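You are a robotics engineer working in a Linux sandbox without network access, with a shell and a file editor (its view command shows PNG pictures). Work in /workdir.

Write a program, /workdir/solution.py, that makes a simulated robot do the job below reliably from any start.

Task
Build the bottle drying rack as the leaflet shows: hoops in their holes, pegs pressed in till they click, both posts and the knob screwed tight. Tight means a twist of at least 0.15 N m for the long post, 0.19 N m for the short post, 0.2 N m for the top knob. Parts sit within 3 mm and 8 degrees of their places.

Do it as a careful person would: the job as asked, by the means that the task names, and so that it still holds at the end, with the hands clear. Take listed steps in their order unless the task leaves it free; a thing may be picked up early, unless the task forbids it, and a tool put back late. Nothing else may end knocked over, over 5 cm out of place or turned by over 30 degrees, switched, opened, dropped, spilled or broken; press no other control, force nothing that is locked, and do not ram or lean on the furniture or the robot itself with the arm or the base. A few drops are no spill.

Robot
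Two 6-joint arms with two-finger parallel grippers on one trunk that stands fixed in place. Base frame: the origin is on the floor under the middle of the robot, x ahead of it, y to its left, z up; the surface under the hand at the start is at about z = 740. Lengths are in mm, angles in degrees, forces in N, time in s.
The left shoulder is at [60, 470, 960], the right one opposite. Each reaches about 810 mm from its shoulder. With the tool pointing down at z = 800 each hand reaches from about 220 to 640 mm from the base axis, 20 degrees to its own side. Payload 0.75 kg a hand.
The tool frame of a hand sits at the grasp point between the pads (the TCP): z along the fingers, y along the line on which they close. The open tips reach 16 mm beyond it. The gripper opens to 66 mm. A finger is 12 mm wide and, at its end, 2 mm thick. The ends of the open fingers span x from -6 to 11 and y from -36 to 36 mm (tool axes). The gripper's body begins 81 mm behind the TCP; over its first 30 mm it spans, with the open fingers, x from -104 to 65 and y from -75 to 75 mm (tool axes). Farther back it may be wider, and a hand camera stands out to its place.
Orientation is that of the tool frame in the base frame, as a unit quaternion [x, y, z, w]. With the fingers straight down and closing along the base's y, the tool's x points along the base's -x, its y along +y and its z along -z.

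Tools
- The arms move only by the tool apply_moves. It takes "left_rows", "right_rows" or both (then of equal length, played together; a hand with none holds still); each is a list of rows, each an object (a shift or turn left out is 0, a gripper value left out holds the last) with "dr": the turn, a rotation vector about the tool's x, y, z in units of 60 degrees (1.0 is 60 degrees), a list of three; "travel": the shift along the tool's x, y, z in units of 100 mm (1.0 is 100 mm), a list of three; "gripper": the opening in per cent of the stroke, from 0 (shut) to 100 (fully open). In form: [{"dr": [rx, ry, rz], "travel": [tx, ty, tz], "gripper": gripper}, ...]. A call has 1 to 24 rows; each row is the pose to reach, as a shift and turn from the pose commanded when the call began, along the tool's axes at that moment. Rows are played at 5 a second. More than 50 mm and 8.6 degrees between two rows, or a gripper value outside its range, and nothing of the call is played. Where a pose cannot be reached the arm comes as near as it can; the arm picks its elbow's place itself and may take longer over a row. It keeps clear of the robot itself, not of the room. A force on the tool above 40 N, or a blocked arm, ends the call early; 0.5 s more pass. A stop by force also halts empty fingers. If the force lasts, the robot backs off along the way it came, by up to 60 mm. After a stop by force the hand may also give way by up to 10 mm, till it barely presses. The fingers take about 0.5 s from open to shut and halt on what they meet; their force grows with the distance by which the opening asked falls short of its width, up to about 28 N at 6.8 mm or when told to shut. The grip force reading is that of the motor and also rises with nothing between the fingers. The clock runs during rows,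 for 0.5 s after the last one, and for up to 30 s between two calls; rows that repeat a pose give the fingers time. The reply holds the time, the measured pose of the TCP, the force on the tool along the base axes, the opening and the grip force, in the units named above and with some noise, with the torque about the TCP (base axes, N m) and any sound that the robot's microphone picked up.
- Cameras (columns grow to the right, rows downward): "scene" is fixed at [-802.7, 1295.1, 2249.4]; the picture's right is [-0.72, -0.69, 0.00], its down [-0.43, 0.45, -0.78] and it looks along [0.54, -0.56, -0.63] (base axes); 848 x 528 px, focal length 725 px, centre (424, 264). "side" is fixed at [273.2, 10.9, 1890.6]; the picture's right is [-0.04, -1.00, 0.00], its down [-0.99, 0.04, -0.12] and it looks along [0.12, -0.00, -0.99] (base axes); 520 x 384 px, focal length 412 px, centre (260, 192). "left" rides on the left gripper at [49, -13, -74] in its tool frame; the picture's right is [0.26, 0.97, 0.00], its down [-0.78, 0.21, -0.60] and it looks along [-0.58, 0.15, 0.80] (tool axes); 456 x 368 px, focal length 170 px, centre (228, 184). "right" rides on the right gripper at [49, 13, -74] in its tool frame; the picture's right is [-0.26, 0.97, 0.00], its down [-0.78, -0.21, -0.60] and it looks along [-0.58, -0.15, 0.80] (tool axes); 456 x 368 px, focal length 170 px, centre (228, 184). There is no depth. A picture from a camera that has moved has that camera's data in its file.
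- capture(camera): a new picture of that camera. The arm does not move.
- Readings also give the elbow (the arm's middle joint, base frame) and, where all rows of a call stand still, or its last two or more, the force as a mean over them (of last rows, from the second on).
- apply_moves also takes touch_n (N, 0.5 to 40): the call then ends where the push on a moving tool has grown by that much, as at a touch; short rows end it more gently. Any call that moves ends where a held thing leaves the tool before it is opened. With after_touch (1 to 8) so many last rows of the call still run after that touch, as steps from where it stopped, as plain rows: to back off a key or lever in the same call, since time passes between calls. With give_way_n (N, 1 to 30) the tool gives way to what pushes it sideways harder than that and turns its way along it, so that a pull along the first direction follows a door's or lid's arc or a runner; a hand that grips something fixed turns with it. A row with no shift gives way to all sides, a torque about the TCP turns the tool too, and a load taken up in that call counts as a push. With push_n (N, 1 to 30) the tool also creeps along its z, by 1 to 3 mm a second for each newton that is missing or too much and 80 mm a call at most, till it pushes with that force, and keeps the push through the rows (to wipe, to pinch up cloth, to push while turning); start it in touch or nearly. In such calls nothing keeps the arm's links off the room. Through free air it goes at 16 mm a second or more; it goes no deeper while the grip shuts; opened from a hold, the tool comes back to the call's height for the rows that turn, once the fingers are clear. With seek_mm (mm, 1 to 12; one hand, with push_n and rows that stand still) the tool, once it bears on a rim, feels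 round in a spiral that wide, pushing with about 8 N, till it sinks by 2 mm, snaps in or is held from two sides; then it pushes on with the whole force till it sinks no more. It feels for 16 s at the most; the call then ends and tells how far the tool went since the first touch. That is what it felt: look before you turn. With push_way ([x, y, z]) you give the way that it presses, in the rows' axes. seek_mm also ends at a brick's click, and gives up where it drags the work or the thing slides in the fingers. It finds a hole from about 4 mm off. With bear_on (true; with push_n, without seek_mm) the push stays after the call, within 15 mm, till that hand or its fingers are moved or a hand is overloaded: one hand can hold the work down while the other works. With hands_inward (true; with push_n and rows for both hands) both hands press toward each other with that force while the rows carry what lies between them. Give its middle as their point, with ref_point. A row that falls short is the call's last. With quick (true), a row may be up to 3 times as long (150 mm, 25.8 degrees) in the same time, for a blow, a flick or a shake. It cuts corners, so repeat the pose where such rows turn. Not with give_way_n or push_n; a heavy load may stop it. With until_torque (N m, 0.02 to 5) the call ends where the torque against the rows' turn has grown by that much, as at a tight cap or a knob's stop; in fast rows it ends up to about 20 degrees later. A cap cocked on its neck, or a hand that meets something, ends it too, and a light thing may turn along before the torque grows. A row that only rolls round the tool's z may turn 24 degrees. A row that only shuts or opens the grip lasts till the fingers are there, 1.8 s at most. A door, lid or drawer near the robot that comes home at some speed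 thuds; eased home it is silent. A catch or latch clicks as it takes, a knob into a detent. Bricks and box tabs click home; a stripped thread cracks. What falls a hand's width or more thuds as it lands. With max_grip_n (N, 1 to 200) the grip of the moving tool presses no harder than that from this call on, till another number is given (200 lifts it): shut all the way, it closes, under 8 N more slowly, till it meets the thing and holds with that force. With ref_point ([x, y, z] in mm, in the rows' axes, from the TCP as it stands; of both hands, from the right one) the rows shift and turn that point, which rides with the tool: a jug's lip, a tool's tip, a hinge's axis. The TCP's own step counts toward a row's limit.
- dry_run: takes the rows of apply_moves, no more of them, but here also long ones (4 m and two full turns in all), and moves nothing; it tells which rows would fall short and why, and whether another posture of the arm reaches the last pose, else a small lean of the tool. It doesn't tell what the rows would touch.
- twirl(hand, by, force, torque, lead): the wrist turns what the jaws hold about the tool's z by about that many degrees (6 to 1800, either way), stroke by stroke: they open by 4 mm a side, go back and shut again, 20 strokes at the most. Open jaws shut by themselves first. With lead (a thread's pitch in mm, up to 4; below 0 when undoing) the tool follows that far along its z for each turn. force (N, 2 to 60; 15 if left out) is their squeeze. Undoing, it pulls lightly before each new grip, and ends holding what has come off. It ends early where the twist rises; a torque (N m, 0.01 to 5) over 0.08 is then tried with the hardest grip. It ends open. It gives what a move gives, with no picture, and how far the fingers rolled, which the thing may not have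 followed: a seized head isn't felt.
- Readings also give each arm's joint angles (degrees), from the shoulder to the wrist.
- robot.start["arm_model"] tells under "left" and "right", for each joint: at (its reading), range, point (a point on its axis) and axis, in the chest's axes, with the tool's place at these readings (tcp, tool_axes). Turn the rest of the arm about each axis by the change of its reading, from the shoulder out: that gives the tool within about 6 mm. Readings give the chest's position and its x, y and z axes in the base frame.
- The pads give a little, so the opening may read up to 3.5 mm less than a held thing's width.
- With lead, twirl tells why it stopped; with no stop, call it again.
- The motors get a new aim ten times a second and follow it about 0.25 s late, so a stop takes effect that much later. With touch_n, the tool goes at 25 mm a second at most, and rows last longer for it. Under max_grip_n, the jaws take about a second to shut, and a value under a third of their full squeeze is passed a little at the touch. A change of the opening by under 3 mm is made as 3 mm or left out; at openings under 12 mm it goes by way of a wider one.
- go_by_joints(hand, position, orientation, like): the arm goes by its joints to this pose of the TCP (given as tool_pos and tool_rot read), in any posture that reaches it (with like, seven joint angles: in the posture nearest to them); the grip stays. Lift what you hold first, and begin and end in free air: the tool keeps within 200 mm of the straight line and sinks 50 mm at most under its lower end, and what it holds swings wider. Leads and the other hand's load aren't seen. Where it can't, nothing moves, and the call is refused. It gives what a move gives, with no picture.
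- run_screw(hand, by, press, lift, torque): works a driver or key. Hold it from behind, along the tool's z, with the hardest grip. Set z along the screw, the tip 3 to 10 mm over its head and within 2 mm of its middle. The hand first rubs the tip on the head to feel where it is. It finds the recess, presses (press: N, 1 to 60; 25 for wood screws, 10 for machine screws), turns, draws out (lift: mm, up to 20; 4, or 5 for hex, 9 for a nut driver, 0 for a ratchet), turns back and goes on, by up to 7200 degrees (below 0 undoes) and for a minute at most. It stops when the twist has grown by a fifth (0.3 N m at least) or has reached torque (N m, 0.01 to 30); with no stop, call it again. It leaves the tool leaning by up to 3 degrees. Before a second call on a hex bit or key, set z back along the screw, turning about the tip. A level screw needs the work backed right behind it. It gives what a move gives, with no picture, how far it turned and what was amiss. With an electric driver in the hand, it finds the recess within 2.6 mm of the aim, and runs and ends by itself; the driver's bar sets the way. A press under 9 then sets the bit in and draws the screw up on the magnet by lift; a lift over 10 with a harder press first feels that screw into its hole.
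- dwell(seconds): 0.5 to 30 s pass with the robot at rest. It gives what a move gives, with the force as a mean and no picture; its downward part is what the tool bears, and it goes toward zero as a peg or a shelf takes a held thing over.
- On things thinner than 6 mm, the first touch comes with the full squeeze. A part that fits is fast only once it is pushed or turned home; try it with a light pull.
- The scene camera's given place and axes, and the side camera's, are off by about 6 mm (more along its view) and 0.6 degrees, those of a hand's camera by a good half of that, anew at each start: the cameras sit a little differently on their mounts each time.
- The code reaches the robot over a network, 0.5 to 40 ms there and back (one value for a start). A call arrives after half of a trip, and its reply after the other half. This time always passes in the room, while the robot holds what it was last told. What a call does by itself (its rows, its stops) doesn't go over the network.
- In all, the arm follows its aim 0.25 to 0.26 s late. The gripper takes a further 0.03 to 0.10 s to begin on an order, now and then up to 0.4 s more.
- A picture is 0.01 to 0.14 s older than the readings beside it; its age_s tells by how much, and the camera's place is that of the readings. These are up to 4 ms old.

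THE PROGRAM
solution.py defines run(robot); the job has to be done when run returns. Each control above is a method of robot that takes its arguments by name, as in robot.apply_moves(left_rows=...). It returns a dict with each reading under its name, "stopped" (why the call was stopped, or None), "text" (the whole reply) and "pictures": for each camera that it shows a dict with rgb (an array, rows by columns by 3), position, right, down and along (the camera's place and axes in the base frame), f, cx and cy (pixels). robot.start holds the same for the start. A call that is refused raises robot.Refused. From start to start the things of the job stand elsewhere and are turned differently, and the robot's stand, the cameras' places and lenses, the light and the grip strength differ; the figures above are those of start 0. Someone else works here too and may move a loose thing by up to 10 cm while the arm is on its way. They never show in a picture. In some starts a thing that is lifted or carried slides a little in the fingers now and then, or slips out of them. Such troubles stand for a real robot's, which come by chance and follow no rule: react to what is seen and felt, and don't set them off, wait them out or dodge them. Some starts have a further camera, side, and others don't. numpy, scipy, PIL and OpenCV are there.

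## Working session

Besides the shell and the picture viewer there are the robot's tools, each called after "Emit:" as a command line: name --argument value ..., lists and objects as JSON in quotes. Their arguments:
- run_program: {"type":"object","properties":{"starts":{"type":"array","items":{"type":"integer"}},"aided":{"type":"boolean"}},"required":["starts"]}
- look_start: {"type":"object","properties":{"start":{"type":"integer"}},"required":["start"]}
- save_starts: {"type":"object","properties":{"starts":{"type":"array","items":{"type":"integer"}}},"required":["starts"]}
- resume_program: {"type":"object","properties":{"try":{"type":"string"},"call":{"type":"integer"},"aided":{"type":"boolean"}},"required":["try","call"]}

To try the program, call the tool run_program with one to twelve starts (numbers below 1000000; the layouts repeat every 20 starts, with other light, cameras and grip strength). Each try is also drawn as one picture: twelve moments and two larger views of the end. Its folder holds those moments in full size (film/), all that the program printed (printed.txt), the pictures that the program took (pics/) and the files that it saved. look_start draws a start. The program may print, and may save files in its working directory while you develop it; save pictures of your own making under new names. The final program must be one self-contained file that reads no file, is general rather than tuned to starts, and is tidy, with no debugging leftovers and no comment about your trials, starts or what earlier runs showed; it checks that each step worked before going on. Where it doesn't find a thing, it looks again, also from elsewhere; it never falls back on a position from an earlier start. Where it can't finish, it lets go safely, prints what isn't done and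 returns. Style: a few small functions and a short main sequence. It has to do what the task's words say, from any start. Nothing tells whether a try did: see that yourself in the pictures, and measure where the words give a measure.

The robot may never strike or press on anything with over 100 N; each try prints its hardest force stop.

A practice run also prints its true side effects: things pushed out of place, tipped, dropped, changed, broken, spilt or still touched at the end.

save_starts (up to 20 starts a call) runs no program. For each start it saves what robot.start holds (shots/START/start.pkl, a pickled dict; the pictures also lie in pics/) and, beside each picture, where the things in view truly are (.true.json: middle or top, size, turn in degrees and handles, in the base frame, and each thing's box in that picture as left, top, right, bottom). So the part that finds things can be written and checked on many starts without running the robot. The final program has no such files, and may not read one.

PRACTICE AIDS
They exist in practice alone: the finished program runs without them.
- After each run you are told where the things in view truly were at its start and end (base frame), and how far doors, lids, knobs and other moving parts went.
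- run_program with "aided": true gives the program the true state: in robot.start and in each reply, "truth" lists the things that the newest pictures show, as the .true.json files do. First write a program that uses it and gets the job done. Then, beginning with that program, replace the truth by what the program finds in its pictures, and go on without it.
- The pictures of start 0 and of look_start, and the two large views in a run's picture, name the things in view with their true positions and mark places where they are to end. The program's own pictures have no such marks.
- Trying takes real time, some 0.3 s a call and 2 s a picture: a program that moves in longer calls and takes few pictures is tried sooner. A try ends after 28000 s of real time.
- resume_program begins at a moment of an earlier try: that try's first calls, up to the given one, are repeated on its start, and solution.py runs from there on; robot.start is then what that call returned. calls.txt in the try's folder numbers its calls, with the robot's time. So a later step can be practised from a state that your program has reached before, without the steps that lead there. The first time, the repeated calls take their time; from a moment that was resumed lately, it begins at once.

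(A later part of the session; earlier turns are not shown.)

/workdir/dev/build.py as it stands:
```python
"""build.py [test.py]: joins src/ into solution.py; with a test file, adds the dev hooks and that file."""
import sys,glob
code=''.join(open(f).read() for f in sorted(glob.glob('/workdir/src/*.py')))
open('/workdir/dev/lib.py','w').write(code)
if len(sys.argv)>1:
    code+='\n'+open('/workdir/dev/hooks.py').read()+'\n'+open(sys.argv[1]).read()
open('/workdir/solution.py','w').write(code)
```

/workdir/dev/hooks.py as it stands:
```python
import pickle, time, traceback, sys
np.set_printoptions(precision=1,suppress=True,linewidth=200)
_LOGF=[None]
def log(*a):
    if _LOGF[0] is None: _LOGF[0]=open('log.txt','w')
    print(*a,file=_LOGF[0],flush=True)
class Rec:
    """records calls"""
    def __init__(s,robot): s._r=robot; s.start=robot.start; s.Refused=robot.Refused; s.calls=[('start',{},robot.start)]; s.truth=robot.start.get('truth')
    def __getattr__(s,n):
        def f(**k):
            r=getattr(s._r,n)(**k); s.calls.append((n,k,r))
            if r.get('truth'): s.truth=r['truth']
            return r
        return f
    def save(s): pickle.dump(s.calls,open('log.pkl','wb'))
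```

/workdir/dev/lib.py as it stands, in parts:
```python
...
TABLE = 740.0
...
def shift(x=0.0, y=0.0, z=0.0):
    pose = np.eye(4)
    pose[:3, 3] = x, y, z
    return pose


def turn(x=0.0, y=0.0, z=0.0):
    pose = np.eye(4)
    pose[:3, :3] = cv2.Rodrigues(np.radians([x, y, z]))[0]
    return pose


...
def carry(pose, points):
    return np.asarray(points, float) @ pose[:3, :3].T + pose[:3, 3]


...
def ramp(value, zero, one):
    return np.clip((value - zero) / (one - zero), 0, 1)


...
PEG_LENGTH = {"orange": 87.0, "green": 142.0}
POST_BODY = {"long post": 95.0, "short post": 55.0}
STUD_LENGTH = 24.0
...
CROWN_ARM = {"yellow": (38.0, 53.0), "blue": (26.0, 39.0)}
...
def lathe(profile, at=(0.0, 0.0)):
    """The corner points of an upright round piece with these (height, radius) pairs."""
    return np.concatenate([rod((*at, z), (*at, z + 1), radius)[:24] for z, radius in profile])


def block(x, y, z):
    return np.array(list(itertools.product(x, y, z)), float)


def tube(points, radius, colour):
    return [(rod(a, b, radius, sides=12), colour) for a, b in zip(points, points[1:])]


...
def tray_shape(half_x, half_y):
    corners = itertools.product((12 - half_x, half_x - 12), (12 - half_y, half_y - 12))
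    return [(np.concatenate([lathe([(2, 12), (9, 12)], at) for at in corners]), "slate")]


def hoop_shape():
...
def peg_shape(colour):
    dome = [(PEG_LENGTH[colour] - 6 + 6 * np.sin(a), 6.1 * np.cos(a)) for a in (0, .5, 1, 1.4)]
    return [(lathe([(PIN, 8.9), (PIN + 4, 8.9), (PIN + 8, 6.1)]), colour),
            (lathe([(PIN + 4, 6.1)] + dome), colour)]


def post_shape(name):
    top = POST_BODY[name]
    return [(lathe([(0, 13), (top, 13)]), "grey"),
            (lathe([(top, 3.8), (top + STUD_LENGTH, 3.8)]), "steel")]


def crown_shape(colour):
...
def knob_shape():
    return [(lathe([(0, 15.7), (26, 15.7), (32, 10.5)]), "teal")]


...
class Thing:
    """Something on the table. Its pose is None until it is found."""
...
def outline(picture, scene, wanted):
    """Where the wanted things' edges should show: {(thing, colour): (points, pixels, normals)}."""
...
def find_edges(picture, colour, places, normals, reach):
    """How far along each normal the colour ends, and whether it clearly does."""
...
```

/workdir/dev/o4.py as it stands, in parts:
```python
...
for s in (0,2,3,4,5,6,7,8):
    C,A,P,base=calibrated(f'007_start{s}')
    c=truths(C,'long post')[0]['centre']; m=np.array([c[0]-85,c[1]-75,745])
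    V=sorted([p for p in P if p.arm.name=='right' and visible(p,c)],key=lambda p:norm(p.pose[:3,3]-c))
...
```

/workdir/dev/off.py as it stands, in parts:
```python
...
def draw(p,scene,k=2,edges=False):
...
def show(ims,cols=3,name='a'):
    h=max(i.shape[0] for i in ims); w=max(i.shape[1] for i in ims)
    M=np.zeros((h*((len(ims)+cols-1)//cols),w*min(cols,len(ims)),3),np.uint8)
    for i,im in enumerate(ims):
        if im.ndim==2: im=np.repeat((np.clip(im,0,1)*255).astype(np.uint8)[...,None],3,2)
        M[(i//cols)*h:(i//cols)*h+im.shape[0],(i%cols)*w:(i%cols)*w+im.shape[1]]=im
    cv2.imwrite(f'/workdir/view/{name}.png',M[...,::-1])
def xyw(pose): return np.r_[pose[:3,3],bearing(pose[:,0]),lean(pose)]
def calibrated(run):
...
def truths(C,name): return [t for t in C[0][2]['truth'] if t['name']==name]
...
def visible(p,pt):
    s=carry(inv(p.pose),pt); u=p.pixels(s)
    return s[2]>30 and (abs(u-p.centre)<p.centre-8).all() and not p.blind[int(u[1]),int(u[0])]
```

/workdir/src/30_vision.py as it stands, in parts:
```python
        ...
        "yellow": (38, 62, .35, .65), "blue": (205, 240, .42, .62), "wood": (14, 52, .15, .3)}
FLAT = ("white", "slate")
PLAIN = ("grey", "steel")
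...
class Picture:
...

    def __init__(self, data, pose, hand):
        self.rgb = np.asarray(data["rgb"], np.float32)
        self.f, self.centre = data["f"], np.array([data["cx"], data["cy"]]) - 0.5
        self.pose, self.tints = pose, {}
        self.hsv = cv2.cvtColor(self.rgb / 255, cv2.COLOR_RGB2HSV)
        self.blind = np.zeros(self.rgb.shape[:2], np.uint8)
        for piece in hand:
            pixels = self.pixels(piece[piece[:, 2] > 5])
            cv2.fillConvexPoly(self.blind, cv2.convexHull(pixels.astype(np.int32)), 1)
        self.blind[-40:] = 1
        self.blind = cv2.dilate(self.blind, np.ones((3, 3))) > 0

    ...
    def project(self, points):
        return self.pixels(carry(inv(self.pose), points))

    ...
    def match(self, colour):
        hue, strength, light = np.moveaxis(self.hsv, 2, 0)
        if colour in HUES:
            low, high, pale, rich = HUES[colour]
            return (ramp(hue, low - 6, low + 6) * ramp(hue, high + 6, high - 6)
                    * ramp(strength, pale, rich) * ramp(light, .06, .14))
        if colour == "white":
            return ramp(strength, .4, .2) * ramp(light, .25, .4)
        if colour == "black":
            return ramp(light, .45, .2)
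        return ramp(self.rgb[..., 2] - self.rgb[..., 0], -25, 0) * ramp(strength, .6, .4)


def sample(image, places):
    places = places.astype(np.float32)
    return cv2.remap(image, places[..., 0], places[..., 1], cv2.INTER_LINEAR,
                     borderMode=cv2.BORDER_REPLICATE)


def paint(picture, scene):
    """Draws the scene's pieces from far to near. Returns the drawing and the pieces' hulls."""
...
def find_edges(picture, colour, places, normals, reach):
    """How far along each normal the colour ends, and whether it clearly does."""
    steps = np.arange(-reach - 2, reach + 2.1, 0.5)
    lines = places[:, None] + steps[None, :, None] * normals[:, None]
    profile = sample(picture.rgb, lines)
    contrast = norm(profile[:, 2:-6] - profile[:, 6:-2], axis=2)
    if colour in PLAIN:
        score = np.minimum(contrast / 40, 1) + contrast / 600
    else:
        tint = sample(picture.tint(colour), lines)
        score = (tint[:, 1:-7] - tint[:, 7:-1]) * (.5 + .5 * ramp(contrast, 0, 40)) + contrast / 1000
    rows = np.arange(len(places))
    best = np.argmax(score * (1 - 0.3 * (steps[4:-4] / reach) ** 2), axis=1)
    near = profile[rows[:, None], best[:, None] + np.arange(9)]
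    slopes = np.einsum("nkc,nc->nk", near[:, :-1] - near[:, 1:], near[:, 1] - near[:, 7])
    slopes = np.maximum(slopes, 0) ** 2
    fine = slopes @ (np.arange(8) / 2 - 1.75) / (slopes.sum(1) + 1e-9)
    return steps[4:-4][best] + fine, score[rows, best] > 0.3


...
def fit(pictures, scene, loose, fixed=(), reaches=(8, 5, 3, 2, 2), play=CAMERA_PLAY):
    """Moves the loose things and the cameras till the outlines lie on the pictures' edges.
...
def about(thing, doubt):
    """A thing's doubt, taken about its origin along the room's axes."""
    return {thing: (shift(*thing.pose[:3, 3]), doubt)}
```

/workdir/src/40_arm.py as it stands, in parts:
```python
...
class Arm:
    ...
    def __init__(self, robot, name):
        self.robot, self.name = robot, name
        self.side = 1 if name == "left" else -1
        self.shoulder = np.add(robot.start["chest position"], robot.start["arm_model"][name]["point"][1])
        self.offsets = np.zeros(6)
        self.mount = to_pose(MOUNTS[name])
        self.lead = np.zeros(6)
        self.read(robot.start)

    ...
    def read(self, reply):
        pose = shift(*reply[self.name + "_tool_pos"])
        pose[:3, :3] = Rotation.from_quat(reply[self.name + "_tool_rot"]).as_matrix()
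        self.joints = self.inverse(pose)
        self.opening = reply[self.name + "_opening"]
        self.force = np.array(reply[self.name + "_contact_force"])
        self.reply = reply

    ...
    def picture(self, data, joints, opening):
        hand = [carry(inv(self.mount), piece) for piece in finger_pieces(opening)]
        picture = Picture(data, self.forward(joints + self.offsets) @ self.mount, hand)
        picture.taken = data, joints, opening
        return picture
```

View /workdir/view/a.png

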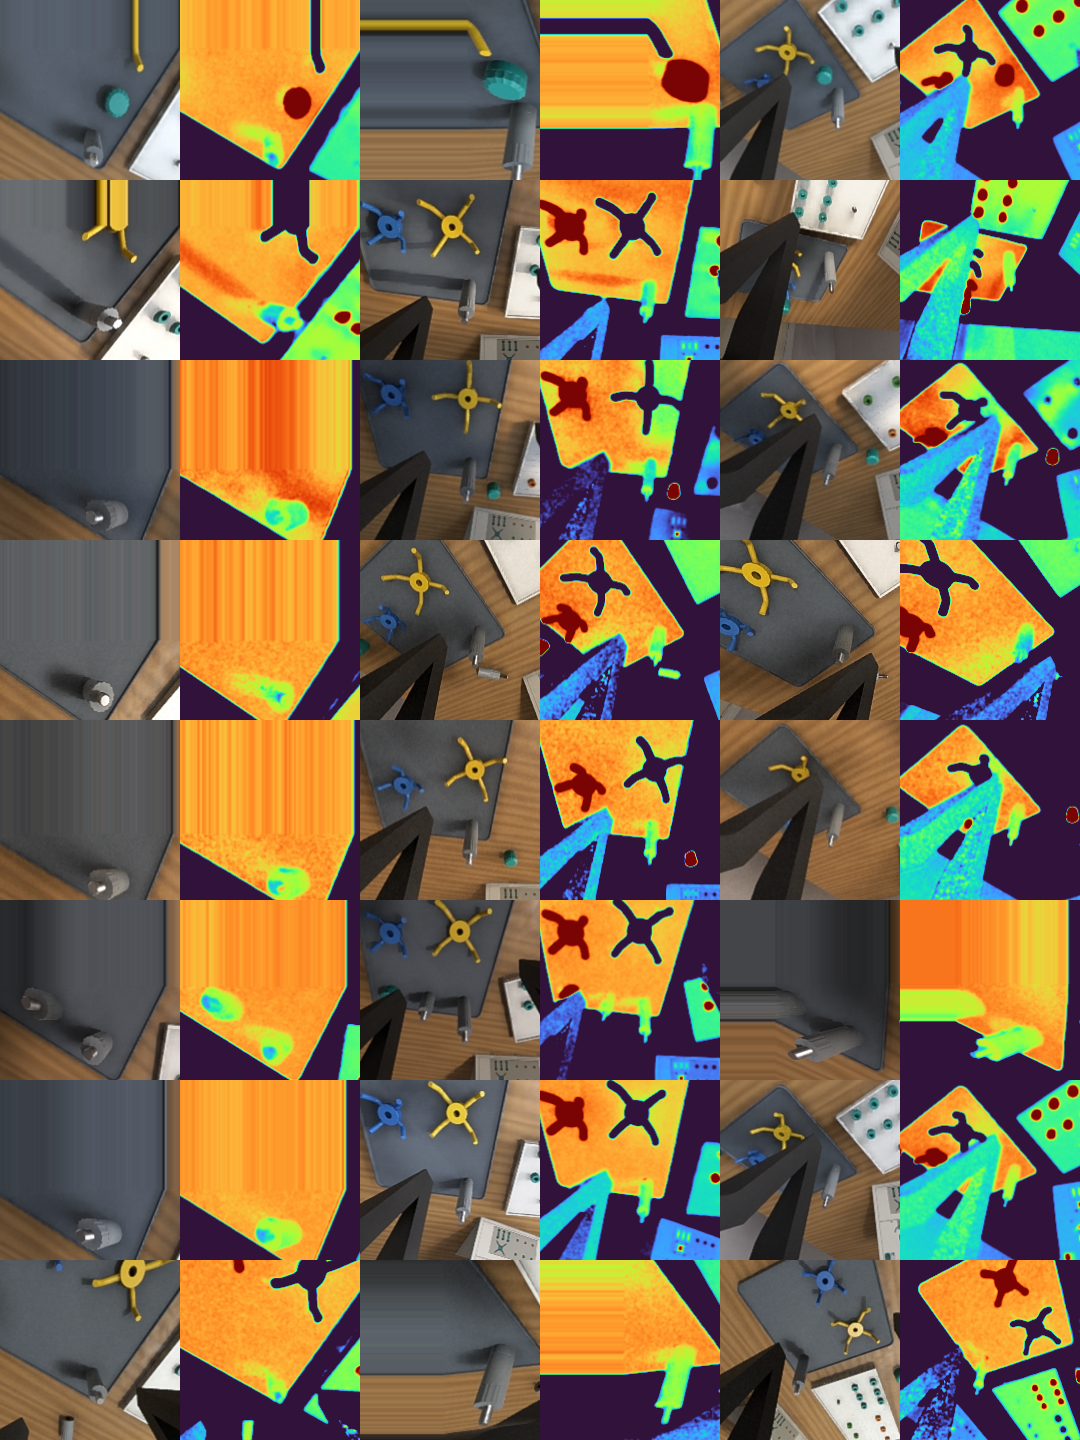

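```bash
cd /workdir && python3 - <<'EOF'
p='src/30_vision.py'; s=open(p).read()
s=s.replace('''    def __init__(self, data, pose, hand):
        self.rgb = np.asarray(data["rgb"], np.float32)
''','''    def __init__(self, data, pose, hand, cast=0.0):
        self.rgb, self.cast = np.asarray(data["rgb"], np.float32), cast
''')
s=s.replace('''        return ramp(self.rgb[..., 2] - self.rgb[..., 0], -25, 0) * ramp(strength, .6, .4)
''','''        if colour == "slate":
            return ramp(self.blueness(), -.25, -.1) * ramp(strength, .6, .4)
        blueness = self.blueness() - self.cast
        return ramp(blueness, -.36, -.22) * ramp(blueness, -.02, -.07) * ramp(strength, .45, .3)

    def blueness(self):
        smooth = cv2.GaussianBlur(self.rgb, (0, 0), 0.7) + 2
        return np.log(smooth[..., 2] / smooth[..., 0])
''')
s=s.replace('''    if colour in PLAIN:
        score = np.minimum(contrast / 40, 1) + contrast / 600
    else:
        tint = sample(picture.tint(colour), lines)
        score = (tint[:, 1:-7] - tint[:, 7:-1]) * (.5 + .5 * ramp(contrast, 0, 40)) + contrast / 1000
''','''    tint = sample(picture.tint(colour), lines)
    drop = tint[:, 1:-7] - tint[:, 7:-1]
    if colour in PLAIN:
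        score = .4 * drop + .6 * ramp(contrast, 0, 35) + contrast / 600
    else:
        score = drop * (.5 + .5 * ramp(contrast, 0, 40)) + contrast / 1000
''')
open(p,'w').write(s)
p='src/40_arm.py'; s=open(p).read()
s=s.replace('''        self.lead = np.zeros(6)
''','''        self.lead, self.cast = np.zeros(6), 0.0
''').replace("@ self.mount, hand)","@ self.mount, hand, self.cast)")
open(p,'w').write(s)
EOF
cat > src/35_search.py <<'EOF'
GRID = 3.0


def probes(shape):
    """Points that should show the shape's colours, with their weights."""
    found = []
    for points, colour in shape:
        middle = (points.min(0) + points.max(0)) / 2
        if colour in FLAT:
            inside = middle + block(*[np.linspace(-.9, .9, 4)] * 2, [0]) * (points - middle).max(0)
            found += [(point, colour, 0.5) for point in inside]
        elif colour != "steel":
            axis = np.linalg.svd(points - middle, full_matrices=False)[2][0]
            count = int(((points - middle) @ axis).max() / 12)
            found += [(middle + axis * 10 * i, colour, 1.0) for i in range(-count, count + 1)]
    return found


def layer(views, colour, height, xs, ys, slack):
    """Seen from above: how well each place at that height has the colour, in all views."""
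    places = np.stack(np.broadcast_arrays(xs[None], ys[:, None], height), axis=2)
    total, count = 0.02, 0.1
    for picture, free in views:
        seen = carry(inv(picture.pose), places)
        pixels = picture.pixels(seen)
        inside = (abs(pixels - picture.centre) < picture.centre).all(2) & (seen[..., 2] > 40)
        weight = inside * sample(free, pixels) * ramp(norm(seen, axis=2), 900, 300)
        total, count = total + weight * sample(picture.tint(colour), pixels), count + weight
    wide = 2 * int(slack / GRID) + 1
    view = cv2.dilate((total / count).astype(np.float32), np.ones((wide, wide)))
    return cv2.GaussianBlur(view, (0, 0), 0.7 + slack / GRID / 2)


def search(pictures, shape, stance, yaws, area, known=(), slack=0.0, count=3):
    """The poses in the area (x, x, y, y) at which the shape's colours fit best, best first.

    What the known things cover in the pictures does not count.
    """
    views = [(picture, np.float32(paint(picture, known)[0] < 0)) for picture in pictures]
    marks = [(carry(stance, point), colour, weight) for point, colour, weight in probes(shape)]
    border = int(max(norm(mark[0][:2]) for mark in marks) / GRID) + 2
    xs, ys = (np.arange(low - border * GRID, high + border * GRID, GRID) for low, high in (area[:2], area[2:]))
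    rows, columns = len(ys) - 2 * border, len(xs) - 2 * border
    layers, scores = {}, np.zeros((len(yaws), rows, columns), np.float32)
    for point, colour, weight in marks:
        key = colour, 4 * round(point[2] / 4)
        if key not in layers:
            layers[key] = layer(views, *key, xs, ys, slack)
        for score, yaw in zip(scores, yaws):
            x, y = np.round(carry(turn(z=yaw), point)[:2] / GRID).astype(int) + border
            score += weight * layers[key][y:y + rows, x:x + columns]
    best, found = scores.max(0) / sum(mark[2] for mark in marks), []
    for _ in range(count):
        y, x = np.unravel_index(best.argmax(), best.shape)
        pose = shift(xs[x + border], ys[y + border]) @ turn(z=yaws[scores[:, y, x].argmax()]) @ stance
        found.append((float(best[y, x]), pose))
        cv2.circle(best, (int(x), int(y)), 8, -1, -1)
    return found


EOF
python3 dev/build.py
cat > dev/o5.py <<'EOF'
from off import *
def cand(pics,t,scene,stance,yaws,area,known,count=3,flips=(np.eye(4),)):
    out=[]
    for sc,pose in search(pics,t.shape,stance,yaws,area,known,count=count):
      for f in flips:
        t.pose=pose@f; q=fit(pics,scene+[t],about(t,(8,8,3,.1,.1,8)),reaches=(6,4,3,2,2))[t]
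        out.append((sc,q[0],q[1],t.pose))
    return out
def rep(name,out,C,tn=None):
    T=np.array([t['centre'] for t in truths(C,tn or name)]) if tn!='-' else np.zeros((1,3))
    s=''
    for sc,q,n,p in out:
        s+=' | %.2f %.2f %4d d%3d z%.1f'%(sc,q,n,norm(T[:,:2]-p[:2,3],axis=1).min(),p[2,3]-740)
    print('  %-12s'%name,s)
for s in sys.argv[1:]:
    C,A,P,base=calibrated(f'007_start{s}'); t0=time.time(); print(s)
    R=[p for p in P if p.arm.name=='right']; L=[p for p in P if p.arm.name=='left']
    RA=(230,760,-680,60); LA=(230,680,40,620)
    mat=Thing('mat',tray_shape(110,110)); o=cand(R,mat,[base],shift(z=TABLE),np.arange(0,90,5),(300,600,-560,-200),[base]); rep('mat',o,C,'-'); mat.pose=max(o,key=lambda o:o[1])[3]; print(xyw(mat.pose))
    pts=carry(mat.pose,block(np.linspace(-90,90,12),np.linspace(-90,90,12),[5]))
    cast=np.median(np.concatenate([sample(p.blueness(),p.project(pts)[None])[0][[visible(p,q) for q in pts]] for p in R]))
    for p in R: p.cast=cast; p.tints={}
    scene=[base,mat]; known=[base]
    for name,shape,yaws in (('yellow crown',crown_shape('yellow'),np.arange(0,90,6)),('blue crown',crown_shape('blue'),np.arange(0,90,6)),('top knob',knob_shape(),[0]),('long post',post_shape('long post'),[0])):
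        t=Thing(name,shape); o=cand(R,t,scene,shift(z=TABLE+3),yaws,RA,known); rep(name,o,C); t.pose=max(o,key=lambda o:o[0]*o[1])[3]; scene.append(t); known.append(t)
    t=Thing('short post',post_shape('short post')); rep('short post',cand(R,t,scene,shift(z=TABLE+3),[0],RA,known),C)
    rep('short lying',cand(R,t,scene,shift(-27,0,TABLE+15)@turn(y=90),np.arange(0,180,10),RA,known,2,(np.eye(4),shift(z=55)@turn(y=180))),C,'short post')
    for name,shape,yaws,z in (('long green peg',peg_shape('green'),[0],6),('short orange peg',peg_shape('orange'),[0],6),('lid hoop',hoop_shape(),np.arange(0,180,6),5)):
        t=Thing(name,shape); o=cand(L,t,scene,shift(z=TABLE+z),yaws,LA,known,4); rep(name,o,C)
        for q in o[:3]: k=Thing(name,shape,q[3]); scene.append(k); known.append(k)
    print(time.time()-t0)
EOF
cd dev; python3 o5.py 0 2 3 4 6 8
```

```text
0
  mat           | 0.96 0.54  814 d561 z0.1 | 0.94 0.36  780 d544 z-1.3 | 0.90 0.49  805 d534 z-1.0
[ 467.4 -311.8  740.1    0.1    0. ]
  yellow crown  | 0.70 0.92  566 d 11 z5.6 | 0.30 0.14  493 d 37 z0.2 | 0.29 0.16  467 d 23 z3.0
  blue crown    | 0.69 0.86  319 d 11 z6.1 | 0.35 0.18  310 d 13 z2.5 | 0.35 0.17  288 d 31 z4.7
  top knob      | 0.99 0.95  247 d 11 z5.8 | 0.94 0.96  246 d 10 z6.1 | 0.43 0.98  247 d 11 z6.0
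  long post     | 0.98 0.81  477 d 11 z4.9 | 0.85 0.50  439 d327 z3.3 | 0.84 0.13  345 d326 z4.1
  short post    | 0.88 0.56  312 d629 z1.8 | 0.87 0.54  283 d490 z-0.0 | 0.84 0.22  278 d648 z4.1
  short lying   | 0.97 0.84  141 d 48 z14.7 | 0.97 0.78  127 d  7 z15.0 | 0.90 0.20   91 d210 z14.1 | 0.90 0.14   83 d173 z14.6
  long green peg  | 0.97 0.95  283 d  9 z7.2 | 0.96 0.79  154 d 10 z6.7 | 0.96 0.89  116 d 10 z6.0 | 0.46 0.87  115 d 11 z5.2
  short orange peg  | 0.95 0.92   71 d 10 z4.6 | 0.95 0.95  105 d 10 z6.1 | 0.95 0.87   69 d 10 z5.8 | 0.39 0.01   72 d221 z6.0
  lid hoop      | 0.87 0.88  175 d 10 z5.0 | 0.84 0.90  181 d 10 z5.5 | 0.81 0.85  181 d  9 z4.9 | 0.48 0.16  113 d 21 z6.8
5.798460245132446
2
  mat           | 0.96 0.17  689 d569 z5.1 | 0.91 0.42  670 d589 z-0.4 | 0.89 0.38  630 d566 z-0.7
[ 402.6 -430.1  739.6   -0.1    0. ]
  yellow crown  | 0.80 0.95  408 d  3 z4.9 | 0.39 0.13  346 d 26 z0.9 | 0.38 0.17  428 d 27 z0.9
  blue crown    | 0.69 0.92  270 d  4 z5.2 | 0.38 0.16  281 d 31 z0.3 | 0.37 0.16  258 d 26 z0.7
  top knob      | 0.97 0.99  107 d  5 z0.9 | 0.48 0.97  107 d  5 z1.0 | 0.43 0.70  107 d  6 z3.3
  long post     | 0.99 0.13  467 d322 z-2.0 | 0.99 0.22  449 d318 z1.9 | 0.99 0.31  442 d344 z0.2
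  short post    | 0.99 0.14  261 d365 z1.5 | 0.99 0.22  328 d355 z4.5 | 0.99 0.17  271 d453 z5.9
  short lying   | 0.99 0.15  214 d341 z16.0 | 0.99 0.19  274 d389 z19.6 | 0.99 0.20  258 d362 z15.2 | 0.99 0.24  327 d416 z14.9
  long green peg  | 0.96 0.96  197 d  1 z6.1 | 0.95 0.95  212 d  1 z6.2 | 0.95 0.96  140 d  1 z5.5 | 0.39 0.34  208 d 30 z6.0
  short orange peg  | 0.93 0.90   61 d  0 z4.9 | 0.92 0.89   84 d  0 z4.9 | 0.91 0.85  131 d  0 z6.0 | 0.82 0.10  134 d129 z7.4
  lid hoop      | 0.83 0.86  105 d  0 z4.7 | 0.81 0.89  131 d  0 z3.4 | 0.79 0.80  109 d  0 z4.2 | 0.45 0.24   79 d 33 z5.7
6.223621368408203
3
  mat           | 0.97 0.43  663 d622 z0.5 | 0.92 0.19  565 d588 z2.1 | 0.89 0.57  687 d611 z-0.5
[ 455.  -408.8  739.5   -0.     0. ]
  yellow crown  | 0.72 0.93  394 d  4 z5.5 | 0.31 0.13  454 d 26 z-1.4 | 0.31 0.13  335 d 32 z0.0
  blue crown    | 0.71 0.87  180 d  4 z6.2 | 0.41 0.08  188 d 22 z1.3 | 0.37 0.09  216 d 24 z4.1
  top knob      | 0.99 0.95  221 d  5 z2.3 | 0.69 0.93  221 d  5 z2.6 | 0.20 0.00    0 d538 z3.0
  long post     | 0.98 0.81  322 d  4 z5.3 | 0.93 0.25  130 d198 z-2.6 | 0.86 0.08  125 d501 z3.2
  short post    | 0.96 0.17  132 d266 z2.0 | 0.93 0.20   84 d235 z3.1 | 0.92 0.24  152 d244 z6.2
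  short lying   | 0.98 0.30  281 d268 z11.1 | 0.98 0.21  229 d297 z11.6 | 0.98 0.33  199 d270 z11.7 | 0.98 0.25  223 d273 z12.9
  long green peg  | 0.96 0.98  211 d  5 z4.6 | 0.95 0.96  234 d  5 z4.3 | 0.94 0.96  176 d  6 z3.9 | 0.39 0.24  204 d 31 z5.8
  short orange peg  | 0.95 0.87   62 d  7 z5.5 | 0.95 0.97   86 d  6 z4.8 | 0.93 0.92  159 d  6 z6.6 | 0.91 0.01  157 d179 z5.2
  lid hoop      | 0.83 0.87  104 d  6 z4.0 | 0.78 0.92  100 d  6 z4.3 | 0.78 0.85  139 d  6 z2.6 | 0.41 0.23   99 d 19 z5.2
5.8012917041778564
4
  mat           | 0.97 0.26  733 d513 z2.6 | 0.93 0.32  690 d498 z2.8 | 0.91 0.61  758 d513 z1.4
[ 408.1 -311.2  741.4    0.5    0. ]
  yellow crown  | 0.75 0.95  548 d  1 z6.0 | 0.33 0.13  433 d 25 z5.3 | 0.32 0.15  572 d 34 z4.8
  blue crown    | 0.62 0.90  256 d  2 z6.6 | 0.33 0.16  217 d 29 z4.4 | 0.30 0.11  322 d 24 z3.9
  top knob      | 0.96 0.89   96 d  3 z1.8 | 0.33 0.33   97 d  6 z6.1 | 0.29 0.68   95 d  3 z1.4
  long post     | 0.98 0.85  453 d  1 z5.8 | 0.93 0.28  286 d373 z1.0 | 0.93 0.25  424 d309 z2.9
  short post    | 0.92 0.26  212 d351 z3.2 | 0.91 0.29  218 d364 z1.9 | 0.90 0.35  213 d319 z3.0
  short lying   | 0.99 0.77  373 d 37 z14.6 | 0.99 0.61  375 d 18 z13.9 | 0.91 0.24  182 d326 z14.6 | 0.91 0.20  225 d369 z15.0
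  long green peg  | 0.91 0.94  165 d  1 z5.9 | 0.90 0.92  130 d  2 z6.6 | 0.90 0.90  117 d  2 z5.6 | 0.44 0.52  134 d 11 z7.1
  short orange peg  | 0.97 0.80  135 d  3 z5.8 | 0.96 0.88  110 d  1 z5.9 | 0.96 0.77  133 d  2 z6.4 | 0.83 0.03  132 d304 z5.8
  lid hoop      | 0.74 0.77  173 d  3 z4.7 | 0.69 0.80  224 d  1 z5.0 | 0.64 0.78  134 d  3 z4.0 | 0.40 0.37  127 d 34 z6.6
6.458173036575317
6
  mat           | 0.94 0.36  656 d570 z2.3 | 0.92 0.40  775 d594 z1.2 | 0.86 0.52  692 d560 z2.2
[ 420.3 -370.3  742.2   -0.3    0. ]
  yellow crown  | 0.63 0.92  501 d  4 z6.9 | 0.29 0.25  438 d 18 z6.6 | 0.28 0.15  447 d 35 z0.9
  blue crown    | 0.56 0.83  263 d  4 z6.2 | 0.36 0.16  255 d 24 z-0.0 | 0.30 0.14  283 d 24 z-1.5
  top knob      | 0.97 0.96   76 d  4 z5.3 | 0.73 0.96   76 d  4 z5.0 | 0.22 0.82   74 d  4 z4.4
  long post     | 0.98 0.83  394 d  4 z5.0 | 0.93 0.20   88 d457 z3.9 | 0.93 0.20  103 d418 z2.4
  short post    | 0.94 0.81  233 d  5 z4.5 | 0.92 0.12  100 d477 z2.5 | 0.91 0.25  400 d460 z6.9
  short lying   | 0.91 0.34   77 d491 z15.8 | 0.91 0.39   80 d544 z11.0 | 0.90 0.35   88 d462 z14.2 | 0.90 0.27  121 d506 z15.0
  long green peg  | 0.94 0.98  241 d  4 z4.7 | 0.91 0.96  181 d  5 z4.5 | 0.87 0.94  108 d  3 z5.4 | 0.37 0.98  234 d  4 z4.7
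  short orange peg  | 0.96 0.92  130 d  4 z4.9 | 0.96 0.95   63 d  4 z5.0 | 0.94 0.94  108 d  4 z4.5 | 0.73 0.03  223 d226 z4.0
  lid hoop      | 0.78 0.84  149 d  4 z4.4 | 0.75 0.83  174 d  4 z5.0 | 0.67 0.88  155 d  4 z3.7 | 0.36 0.34  152 d 43 z4.0
5.955533504486084
8
  mat           | 0.95 0.37  707 d695 z0.8 | 0.94 0.48  748 d661 z6.7 | 0.89 0.48  742 d683 z3.3
[ 466.  -469.4  746.7   -0.6    0.2]
  yellow crown  | 0.65 0.94  431 d  7 z6.4 | 0.34 0.16  371 d 31 z2.7 | 0.33 0.10  401 d 31 z0.9
  blue crown    | 0.66 0.91  200 d  8 z5.3 | 0.39 0.21  229 d 26 z1.0 | 0.34 0.15  204 d 29 z2.1
  top knob      | 0.93 0.76  220 d  4 z2.5 | 0.29 0.13  224 d 15 z5.2 | 0.20 0.00    0 d445 z3.0
  long post     | 0.98 0.80  387 d 10 z7.9 | 0.96 0.16  161 d492 z3.8 | 0.96 0.14  139 d519 z4.1
  short post    | 0.96 0.21  135 d567 z1.5 | 0.96 0.20  104 d580 z3.2 | 0.96 0.17  104 d600 z2.4
  short lying   | 0.99 0.74  304 d 49 z14.3 | 0.99 0.61  326 d  8 z13.9 | 0.96 0.37  115 d567 z11.5 | 0.96 0.26  149 d605 z13.1
  long green peg  | 0.96 0.97  227 d  8 z8.1 | 0.95 1.00  201 d  8 z8.2 | 0.95 0.94  142 d  7 z8.1 | 0.36 0.95  141 d  7 z8.0
  short orange peg  | 0.97 0.99  110 d  6 z7.9 | 0.97 0.93  110 d  6 z8.0 | 0.97 0.97  107 d  6 z7.7 | 0.71 0.03  119 d174 z6.7
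  lid hoop      | 0.81 0.86  153 d  5 z7.1 | 0.80 0.87  113 d  5 z6.1 | 0.76 0.93  118 d  5 z6.1 | 0.41 0.13  155 d 27 z6.6
5.670506715774536
```

```bash
cd /workdir && cat > dev/dims.py <<'EOF'
from off import *
def fit_dims(make,x0,cases,free=(0,1,2,5),reaches=(5,3,2,2),names=None):
    """cases: list of [pictures, others, pose]"""
    x=np.array(x0,float); nf=len(free)
    for reach in reaches:
        obs=[]
        for ci,(pics,others,pose) in enumerate(cases):
            parts=[Thing(str(i),[pc],pose) for i,pc in enumerate(make(x))]
            for p in pics:
                for (t,c),(pts,pl,nr) in outline(p,others+parts,set(parts)).items():
                    m,cl=find_edges(p,c,pl,nr,reach)
                    if cl.any(): obs.append((ci,p,int(t.name),((pl+m[:,None]*nr)*nr).sum(1)[cl],nr[cl]))
        def poses(v):
            out=[]
            for ci,c in enumerate(cases):
                d=np.zeros(6); d[list(free)]=v[len(x)+nf*ci:len(x)+nf*(ci+1)]; out.append(shift(*d[:3])@c[2]@turn(*d[3:]))
            return out
        def res(v):
            sh=make(v[:len(x)]); ps=poses(v); r=[(v[:len(x)]-x0)*.05,v[len(x):]*.05]
            for ci,p,i,un,nr in obs: r.append((nr@p.project(carry(ps[ci],sh[i][0])).T).max(1)-un)
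            return np.concatenate(r)
        o=least_squares(res,np.r_[x,np.zeros(nf*len(cases))],loss='cauchy',f_scale=reach/4,max_nfev=12)
        x=o.x[:len(x)]
        for c,p in zip(cases,poses(o.x)): c[2]=p
    print(dict(zip(names.split(),np.round(x,1).tolist())),'med',round(float(np.median(abs(o.fun))),2),len(o.fun),'z',np.array([c[2][2,3]-740 for c in cases]))
    return x
EOF
cat > dev/o6.py <<'EOF'
from dims import *
D=[]
for s in (0,2,3,4,5,6,7):
    C,A,P,base=calibrated(f'007_start{s}'); tb=truths(C,'rack base')[0]
    G=base.pose@inv(shift(*tb['centre'][:2],740)@turn(z=tb['yaw']))
    D.append((C,[p for p in P if p.arm.name=='right'],[p for p in P if p.arm.name=='left'],base,G))
def place(d,name,shape,z,dyaw=0,side=1):
    t=truths(d[0],name)[0]; th=Thing(name,shape,d[4]@shift(*t['centre'][:2],z)@turn(z=t['yaw']+dyaw))
    fit(d[side],[d[3],th],about(th,(8,8,3,.1,.1,8)),reaches=(8,6,4,3,2)); return th
cases=[]
for d in D:
    lp=place(d,'long post',post_shape('long post'),745); cases.append([d[1],[d[3],lp],shift(lp.pose[0,3]-85,lp.pose[1,3]-75,740)])
fit_dims(lambda x:tray_shape(*x),[120,120],cases,(0,1,5),(10,6,3,2),'hx hy')
for name in ('long post',):
    cases=[[d[1],[d[3]],place(d,name,post_shape(name),745).pose] for d in D]
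    for c in cases: c[2][2,3]=745
    fit_dims(lambda x:[(lathe([(0,x[0]),(x[1],x[0])]),'grey'),(lathe([(x[1],x[2]),(x[3],x[2])]),'steel')],[13,95,3.8,119],cases,(0,1),names='r h rs top')
def crown(x,col):
    p=[(lathe([(0,x[0]),(x[1],x[0])]),col)]
    for a in (45,135,225,315): p+=tube(carry(turn(z=a),[(12,0,x[2]),(x[3],0,x[4]),(x[5],0,x[6])]),x[7],col)
    return p
for col in ('yellow','blue'):
    cases=[[d[1],[d[3]],place(d,col+' crown',crown_shape(col),745).pose] for d in D]
    for c in cases: c[2][2,3]=745
    fit_dims(lambda x:crown(x,col),[16,12,5.5,CROWN_ARM[col][0],6.5,CROWN_ARM[col][1],30,3.4],cases,(0,1,5),names='r h z0 knee zk tip zt ra')
cases=[]
for d in D:
    z=truths(d[0],'top knob')[0]['centre'][2]-16; k=place(d,'top knob',knob_shape(),z); k.pose[2,3]=z; cases.append([d[1],[d[3]],k.pose])
fit_dims(lambda x:[(lathe([(0,x[0]),(x[1],x[0]),(x[3],x[2])]),'teal')],[15.7,26,10.5,32],cases,(0,1),names='r h rt top')
EOF
cd dev; time python3 o6.py
```

```text
{'hx': 126.4, 'hy': 118.3} med 0.43 4782 z [0. 0. 0. 0. 0. 0. 0.]
{'r': 12.9, 'h': 95.4, 'rs': 4.5, 'top': 118.5} med 0.25 2559 z [5. 5. 5. 5. 5. 5. 5.]
{'r': 15.7, 'h': 15.3, 'z0': 6.3, 'knee': 38.4, 'zk': 7.3, 'tip': 52.6, 'zt': 30.4, 'ra': 3.2} med 0.25 3193 z [5. 5. 5. 5. 5. 5. 5.]
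{'r': 15.8, 'h': 14.4, 'z0': 5.8, 'knee': 25.1, 'zk': 6.7, 'tip': 38.5, 'zt': 29.6, 'ra': 3.0} med 0.23 1642 z [5. 5. 5. 5. 5. 5. 5.]
{'r': 15.5, 'h': 27.3, 'rt': 13.3, 'top': 30.6} med 0.21 1076 z [5. 0. 0. 0. 0. 5. 0.]
real	0m36.376s
user	0m53.901s
sys	0m0.591s
```

```bash
cd /workdir
cat > dev/o7.py <<'EOF'
from off import *
ims=[]
for s in (0,2,3,4,5,6,7,8):
    C,A,P,base=calibrated(f'007_start{s}')
    xs,ys=np.arange(150,1000,4.),np.arange(-800,700,4.)
    views=[(p,np.float32(~p.blind)) for p in P]
    w=layer(views,'wood',740,xs,ys,0)
    places=np.stack(np.broadcast_arrays(xs[None],ys[:,None],740.),axis=2); tot=0;cnt=1e-6
    for p,free in views:
        seen=carry(inv(p.pose),places); px=p.pixels(seen); wt=((abs(px-p.centre)<p.centre).all(2)&(seen[...,2]>40))*sample(free,px)*ramp(norm(seen,axis=2),900,300)
        tot=tot+wt[...,None]*sample(p.rgb,px); cnt=cnt+wt
    ims+=[np.rot90((tot/cnt[...,None]).astype(np.uint8))[:,::-1],np.rot90(w)[:,::-1]]
show(ims,4)
EOF
cd dev; python3 o7.py
```

```text
(no output)
```

View /workdir/view/a.png

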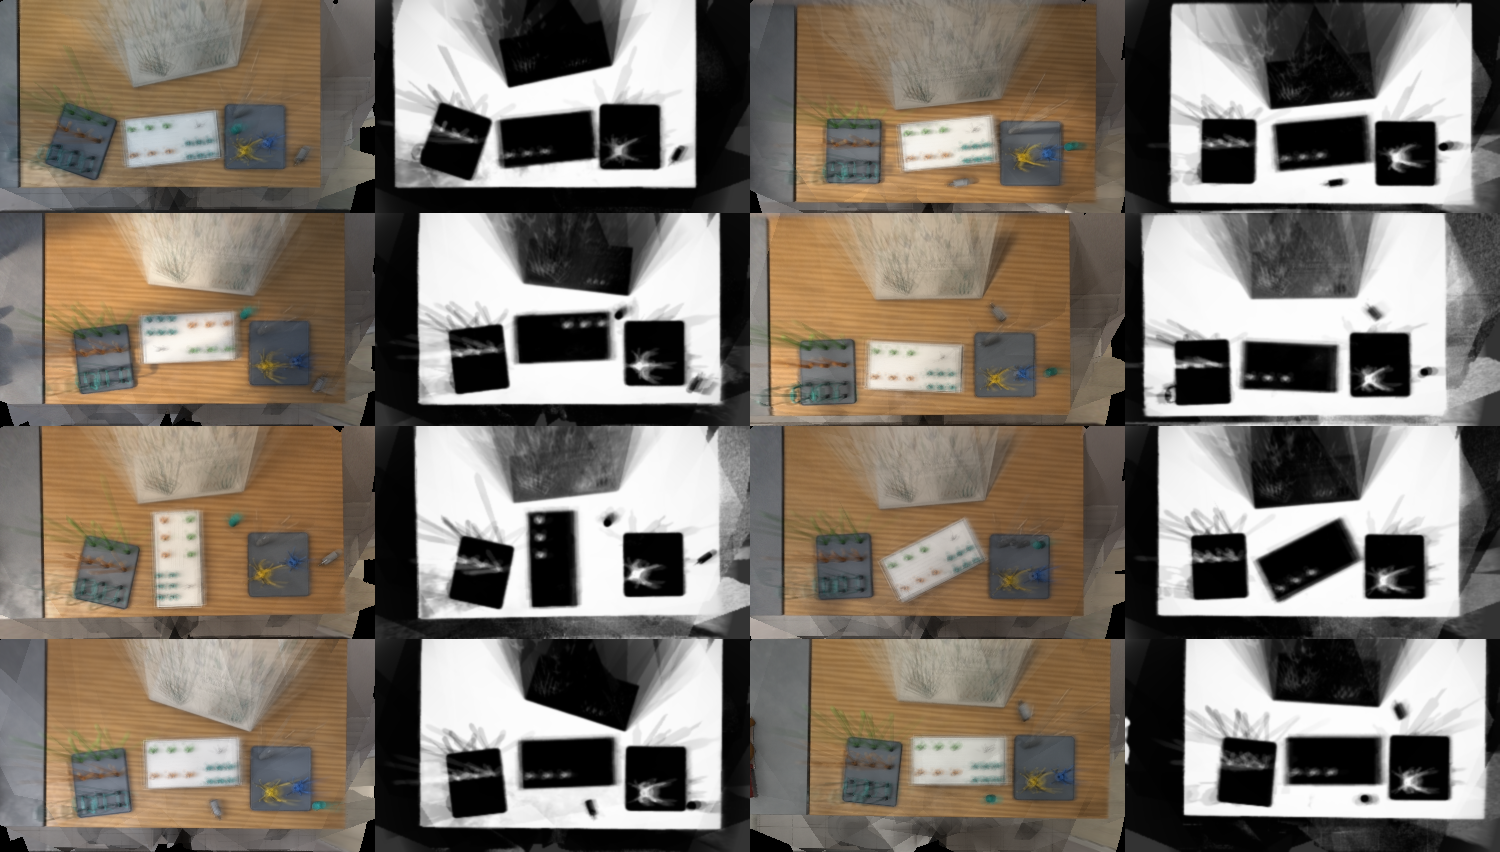

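```bash
cd /workdir && python3 - <<'EOF'
p='src/35_search.py'; s=open(p).read()
s=s.replace('''            inside = middle + block(*[np.linspace(-.9, .9, 4)] * 2, [0]) * (points - middle).max(0)
            found += [(point, colour, 0.5) for point in inside]
''','''            for spot in block(*[np.linspace(-1, 1, 4)] * 2, [0]):
                edge, rim = middle * (1, 1, 0) + spot * (points - middle).max(0), np.trunc(spot)
                found.append((edge - 10 * rim + (0, 0, middle[2]), colour, 0.5))
                found += [(edge + 10 * rim, "wood", 0.3)] * int(rim.any())
''')
s=s.replace('''    view = cv2.dilate((total / count).astype(np.float32), np.ones((wide, wide)))
    return cv2.GaussianBlur(view, (0, 0), 0.7 + slack / GRID / 2)
''','''    view = (total / count).astype(np.float32)
    if colour in ("grey", "orange"):
        view = cv2.morphologyEx(view, cv2.MORPH_TOPHAT, np.ones((17, 17)))
    return cv2.GaussianBlur(cv2.dilate(view, np.ones((wide, wide))), (0, 0), 0.7 + slack / GRID / 2)
''')
open(p,'w').write(s)
p='src/30_vision.py'; s=open(p).read()
s=s.replace('FLAT = ("white", "slate")','FLAT = ("white", "slate", "paper")')
s=s.replace('''        if colour == "black":''','''        if colour == "paper":
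            return ramp(strength, .36, .22)
        if colour == "black":''')
open(p,'w').write(s)
EOF
python3 dev/build.py
cat > dev/o8.py <<'EOF'
from dims import *
def board(x): # half width, lean, length
    return [(np.r_[block([-50],(-x[0],x[0]),[x[3]]),block([-50+x[2]*np.sin(np.radians(x[1]))],(-x[0],x[0]),[x[2]*np.cos(np.radians(x[1]))])],'paper')]
cases=[]; ims=[]
for s in (0,2,3,4,5,6,7,8):
    C,A,P,base=calibrated(f'007_start{s}')
    f=search(P,[(block((-50,50),(-210,210),(0,1)),'paper')],shift(z=TABLE),np.arange(-30,30,2),(580,850,-300,300),[base],count=2)
    print(s,[(round(a,2),xyw(b)) for a,b in f]); cases.append([P,[base],f[0][1]])
x=fit_dims(board,[210,25,400,0],cases,(0,1,5),(14,10,6,3,2),'hw lean len z0')
for P,o,pose in cases:
    print(xyw(pose)); ims.append(draw(P[6],[Thing('l',board(x),pose)]+o,1))
show(ims,4)
EOF
cd dev; python3 o8.py
```

```text
0 [(0.84, array([736., -27., 740.,  12.,   0.])), (0.78, array([760., -24., 740.,  20.,   0.]))]
2 [(0.83, array([637., -90., 740.,   8.,   0.])), (0.77, array([661., -84., 740.,  12.,   0.]))]
3 [(0.83, array([ 739., -117.,  740.,   -8.,    0.])), (0.77, array([745., -93., 740.,  -8.,   0.]))]
4 [(0.84, array([709., -12., 740.,   0.,   0.])), (0.79, array([739., -18., 740.,  10.,   0.]))]
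5 [(0.85, array([763., -54., 740.,   6.,   0.])), (0.8, array([796., -48., 740.,  18.,   0.]))]
6 [(0.84, array([736., -27., 740.,   4.,   0.])), (0.77, array([775., -18., 740.,  14.,   0.]))]
7 [(0.83, array([ 736., -120.,  740.,  -18.,    0.])), (0.77, array([748., -99., 740., -20.,   0.]))]
8 [(0.81, array([ 787., -114.,  740.,   -4.,    0.])), (0.78, array([793., -90., 740.,  -4.,   0.]))]
{'hw': 210.4, 'lean': 26.6, 'len': 198.3, 'z0': 3.8} med 0.44 8354 z [0. 0. 0. 0. 0. 0. 0. 0.]
[740.6 -33.  740.   12.2   0. ]
[633.1 -90.2 740.    7.1   0. ]
[ 742.  -111.7  740.    -6.9    0. ]
[704.5 -16.3 740.    0.5   0. ]
[761.3 -58.8 740.    6.9   0. ]
[733.5 -26.7 740.    5.3   0. ]
[ 740.9 -117.8  740.   -17.5    0. ]
[ 787.5 -109.6  740.    -3.6    0. ]
```

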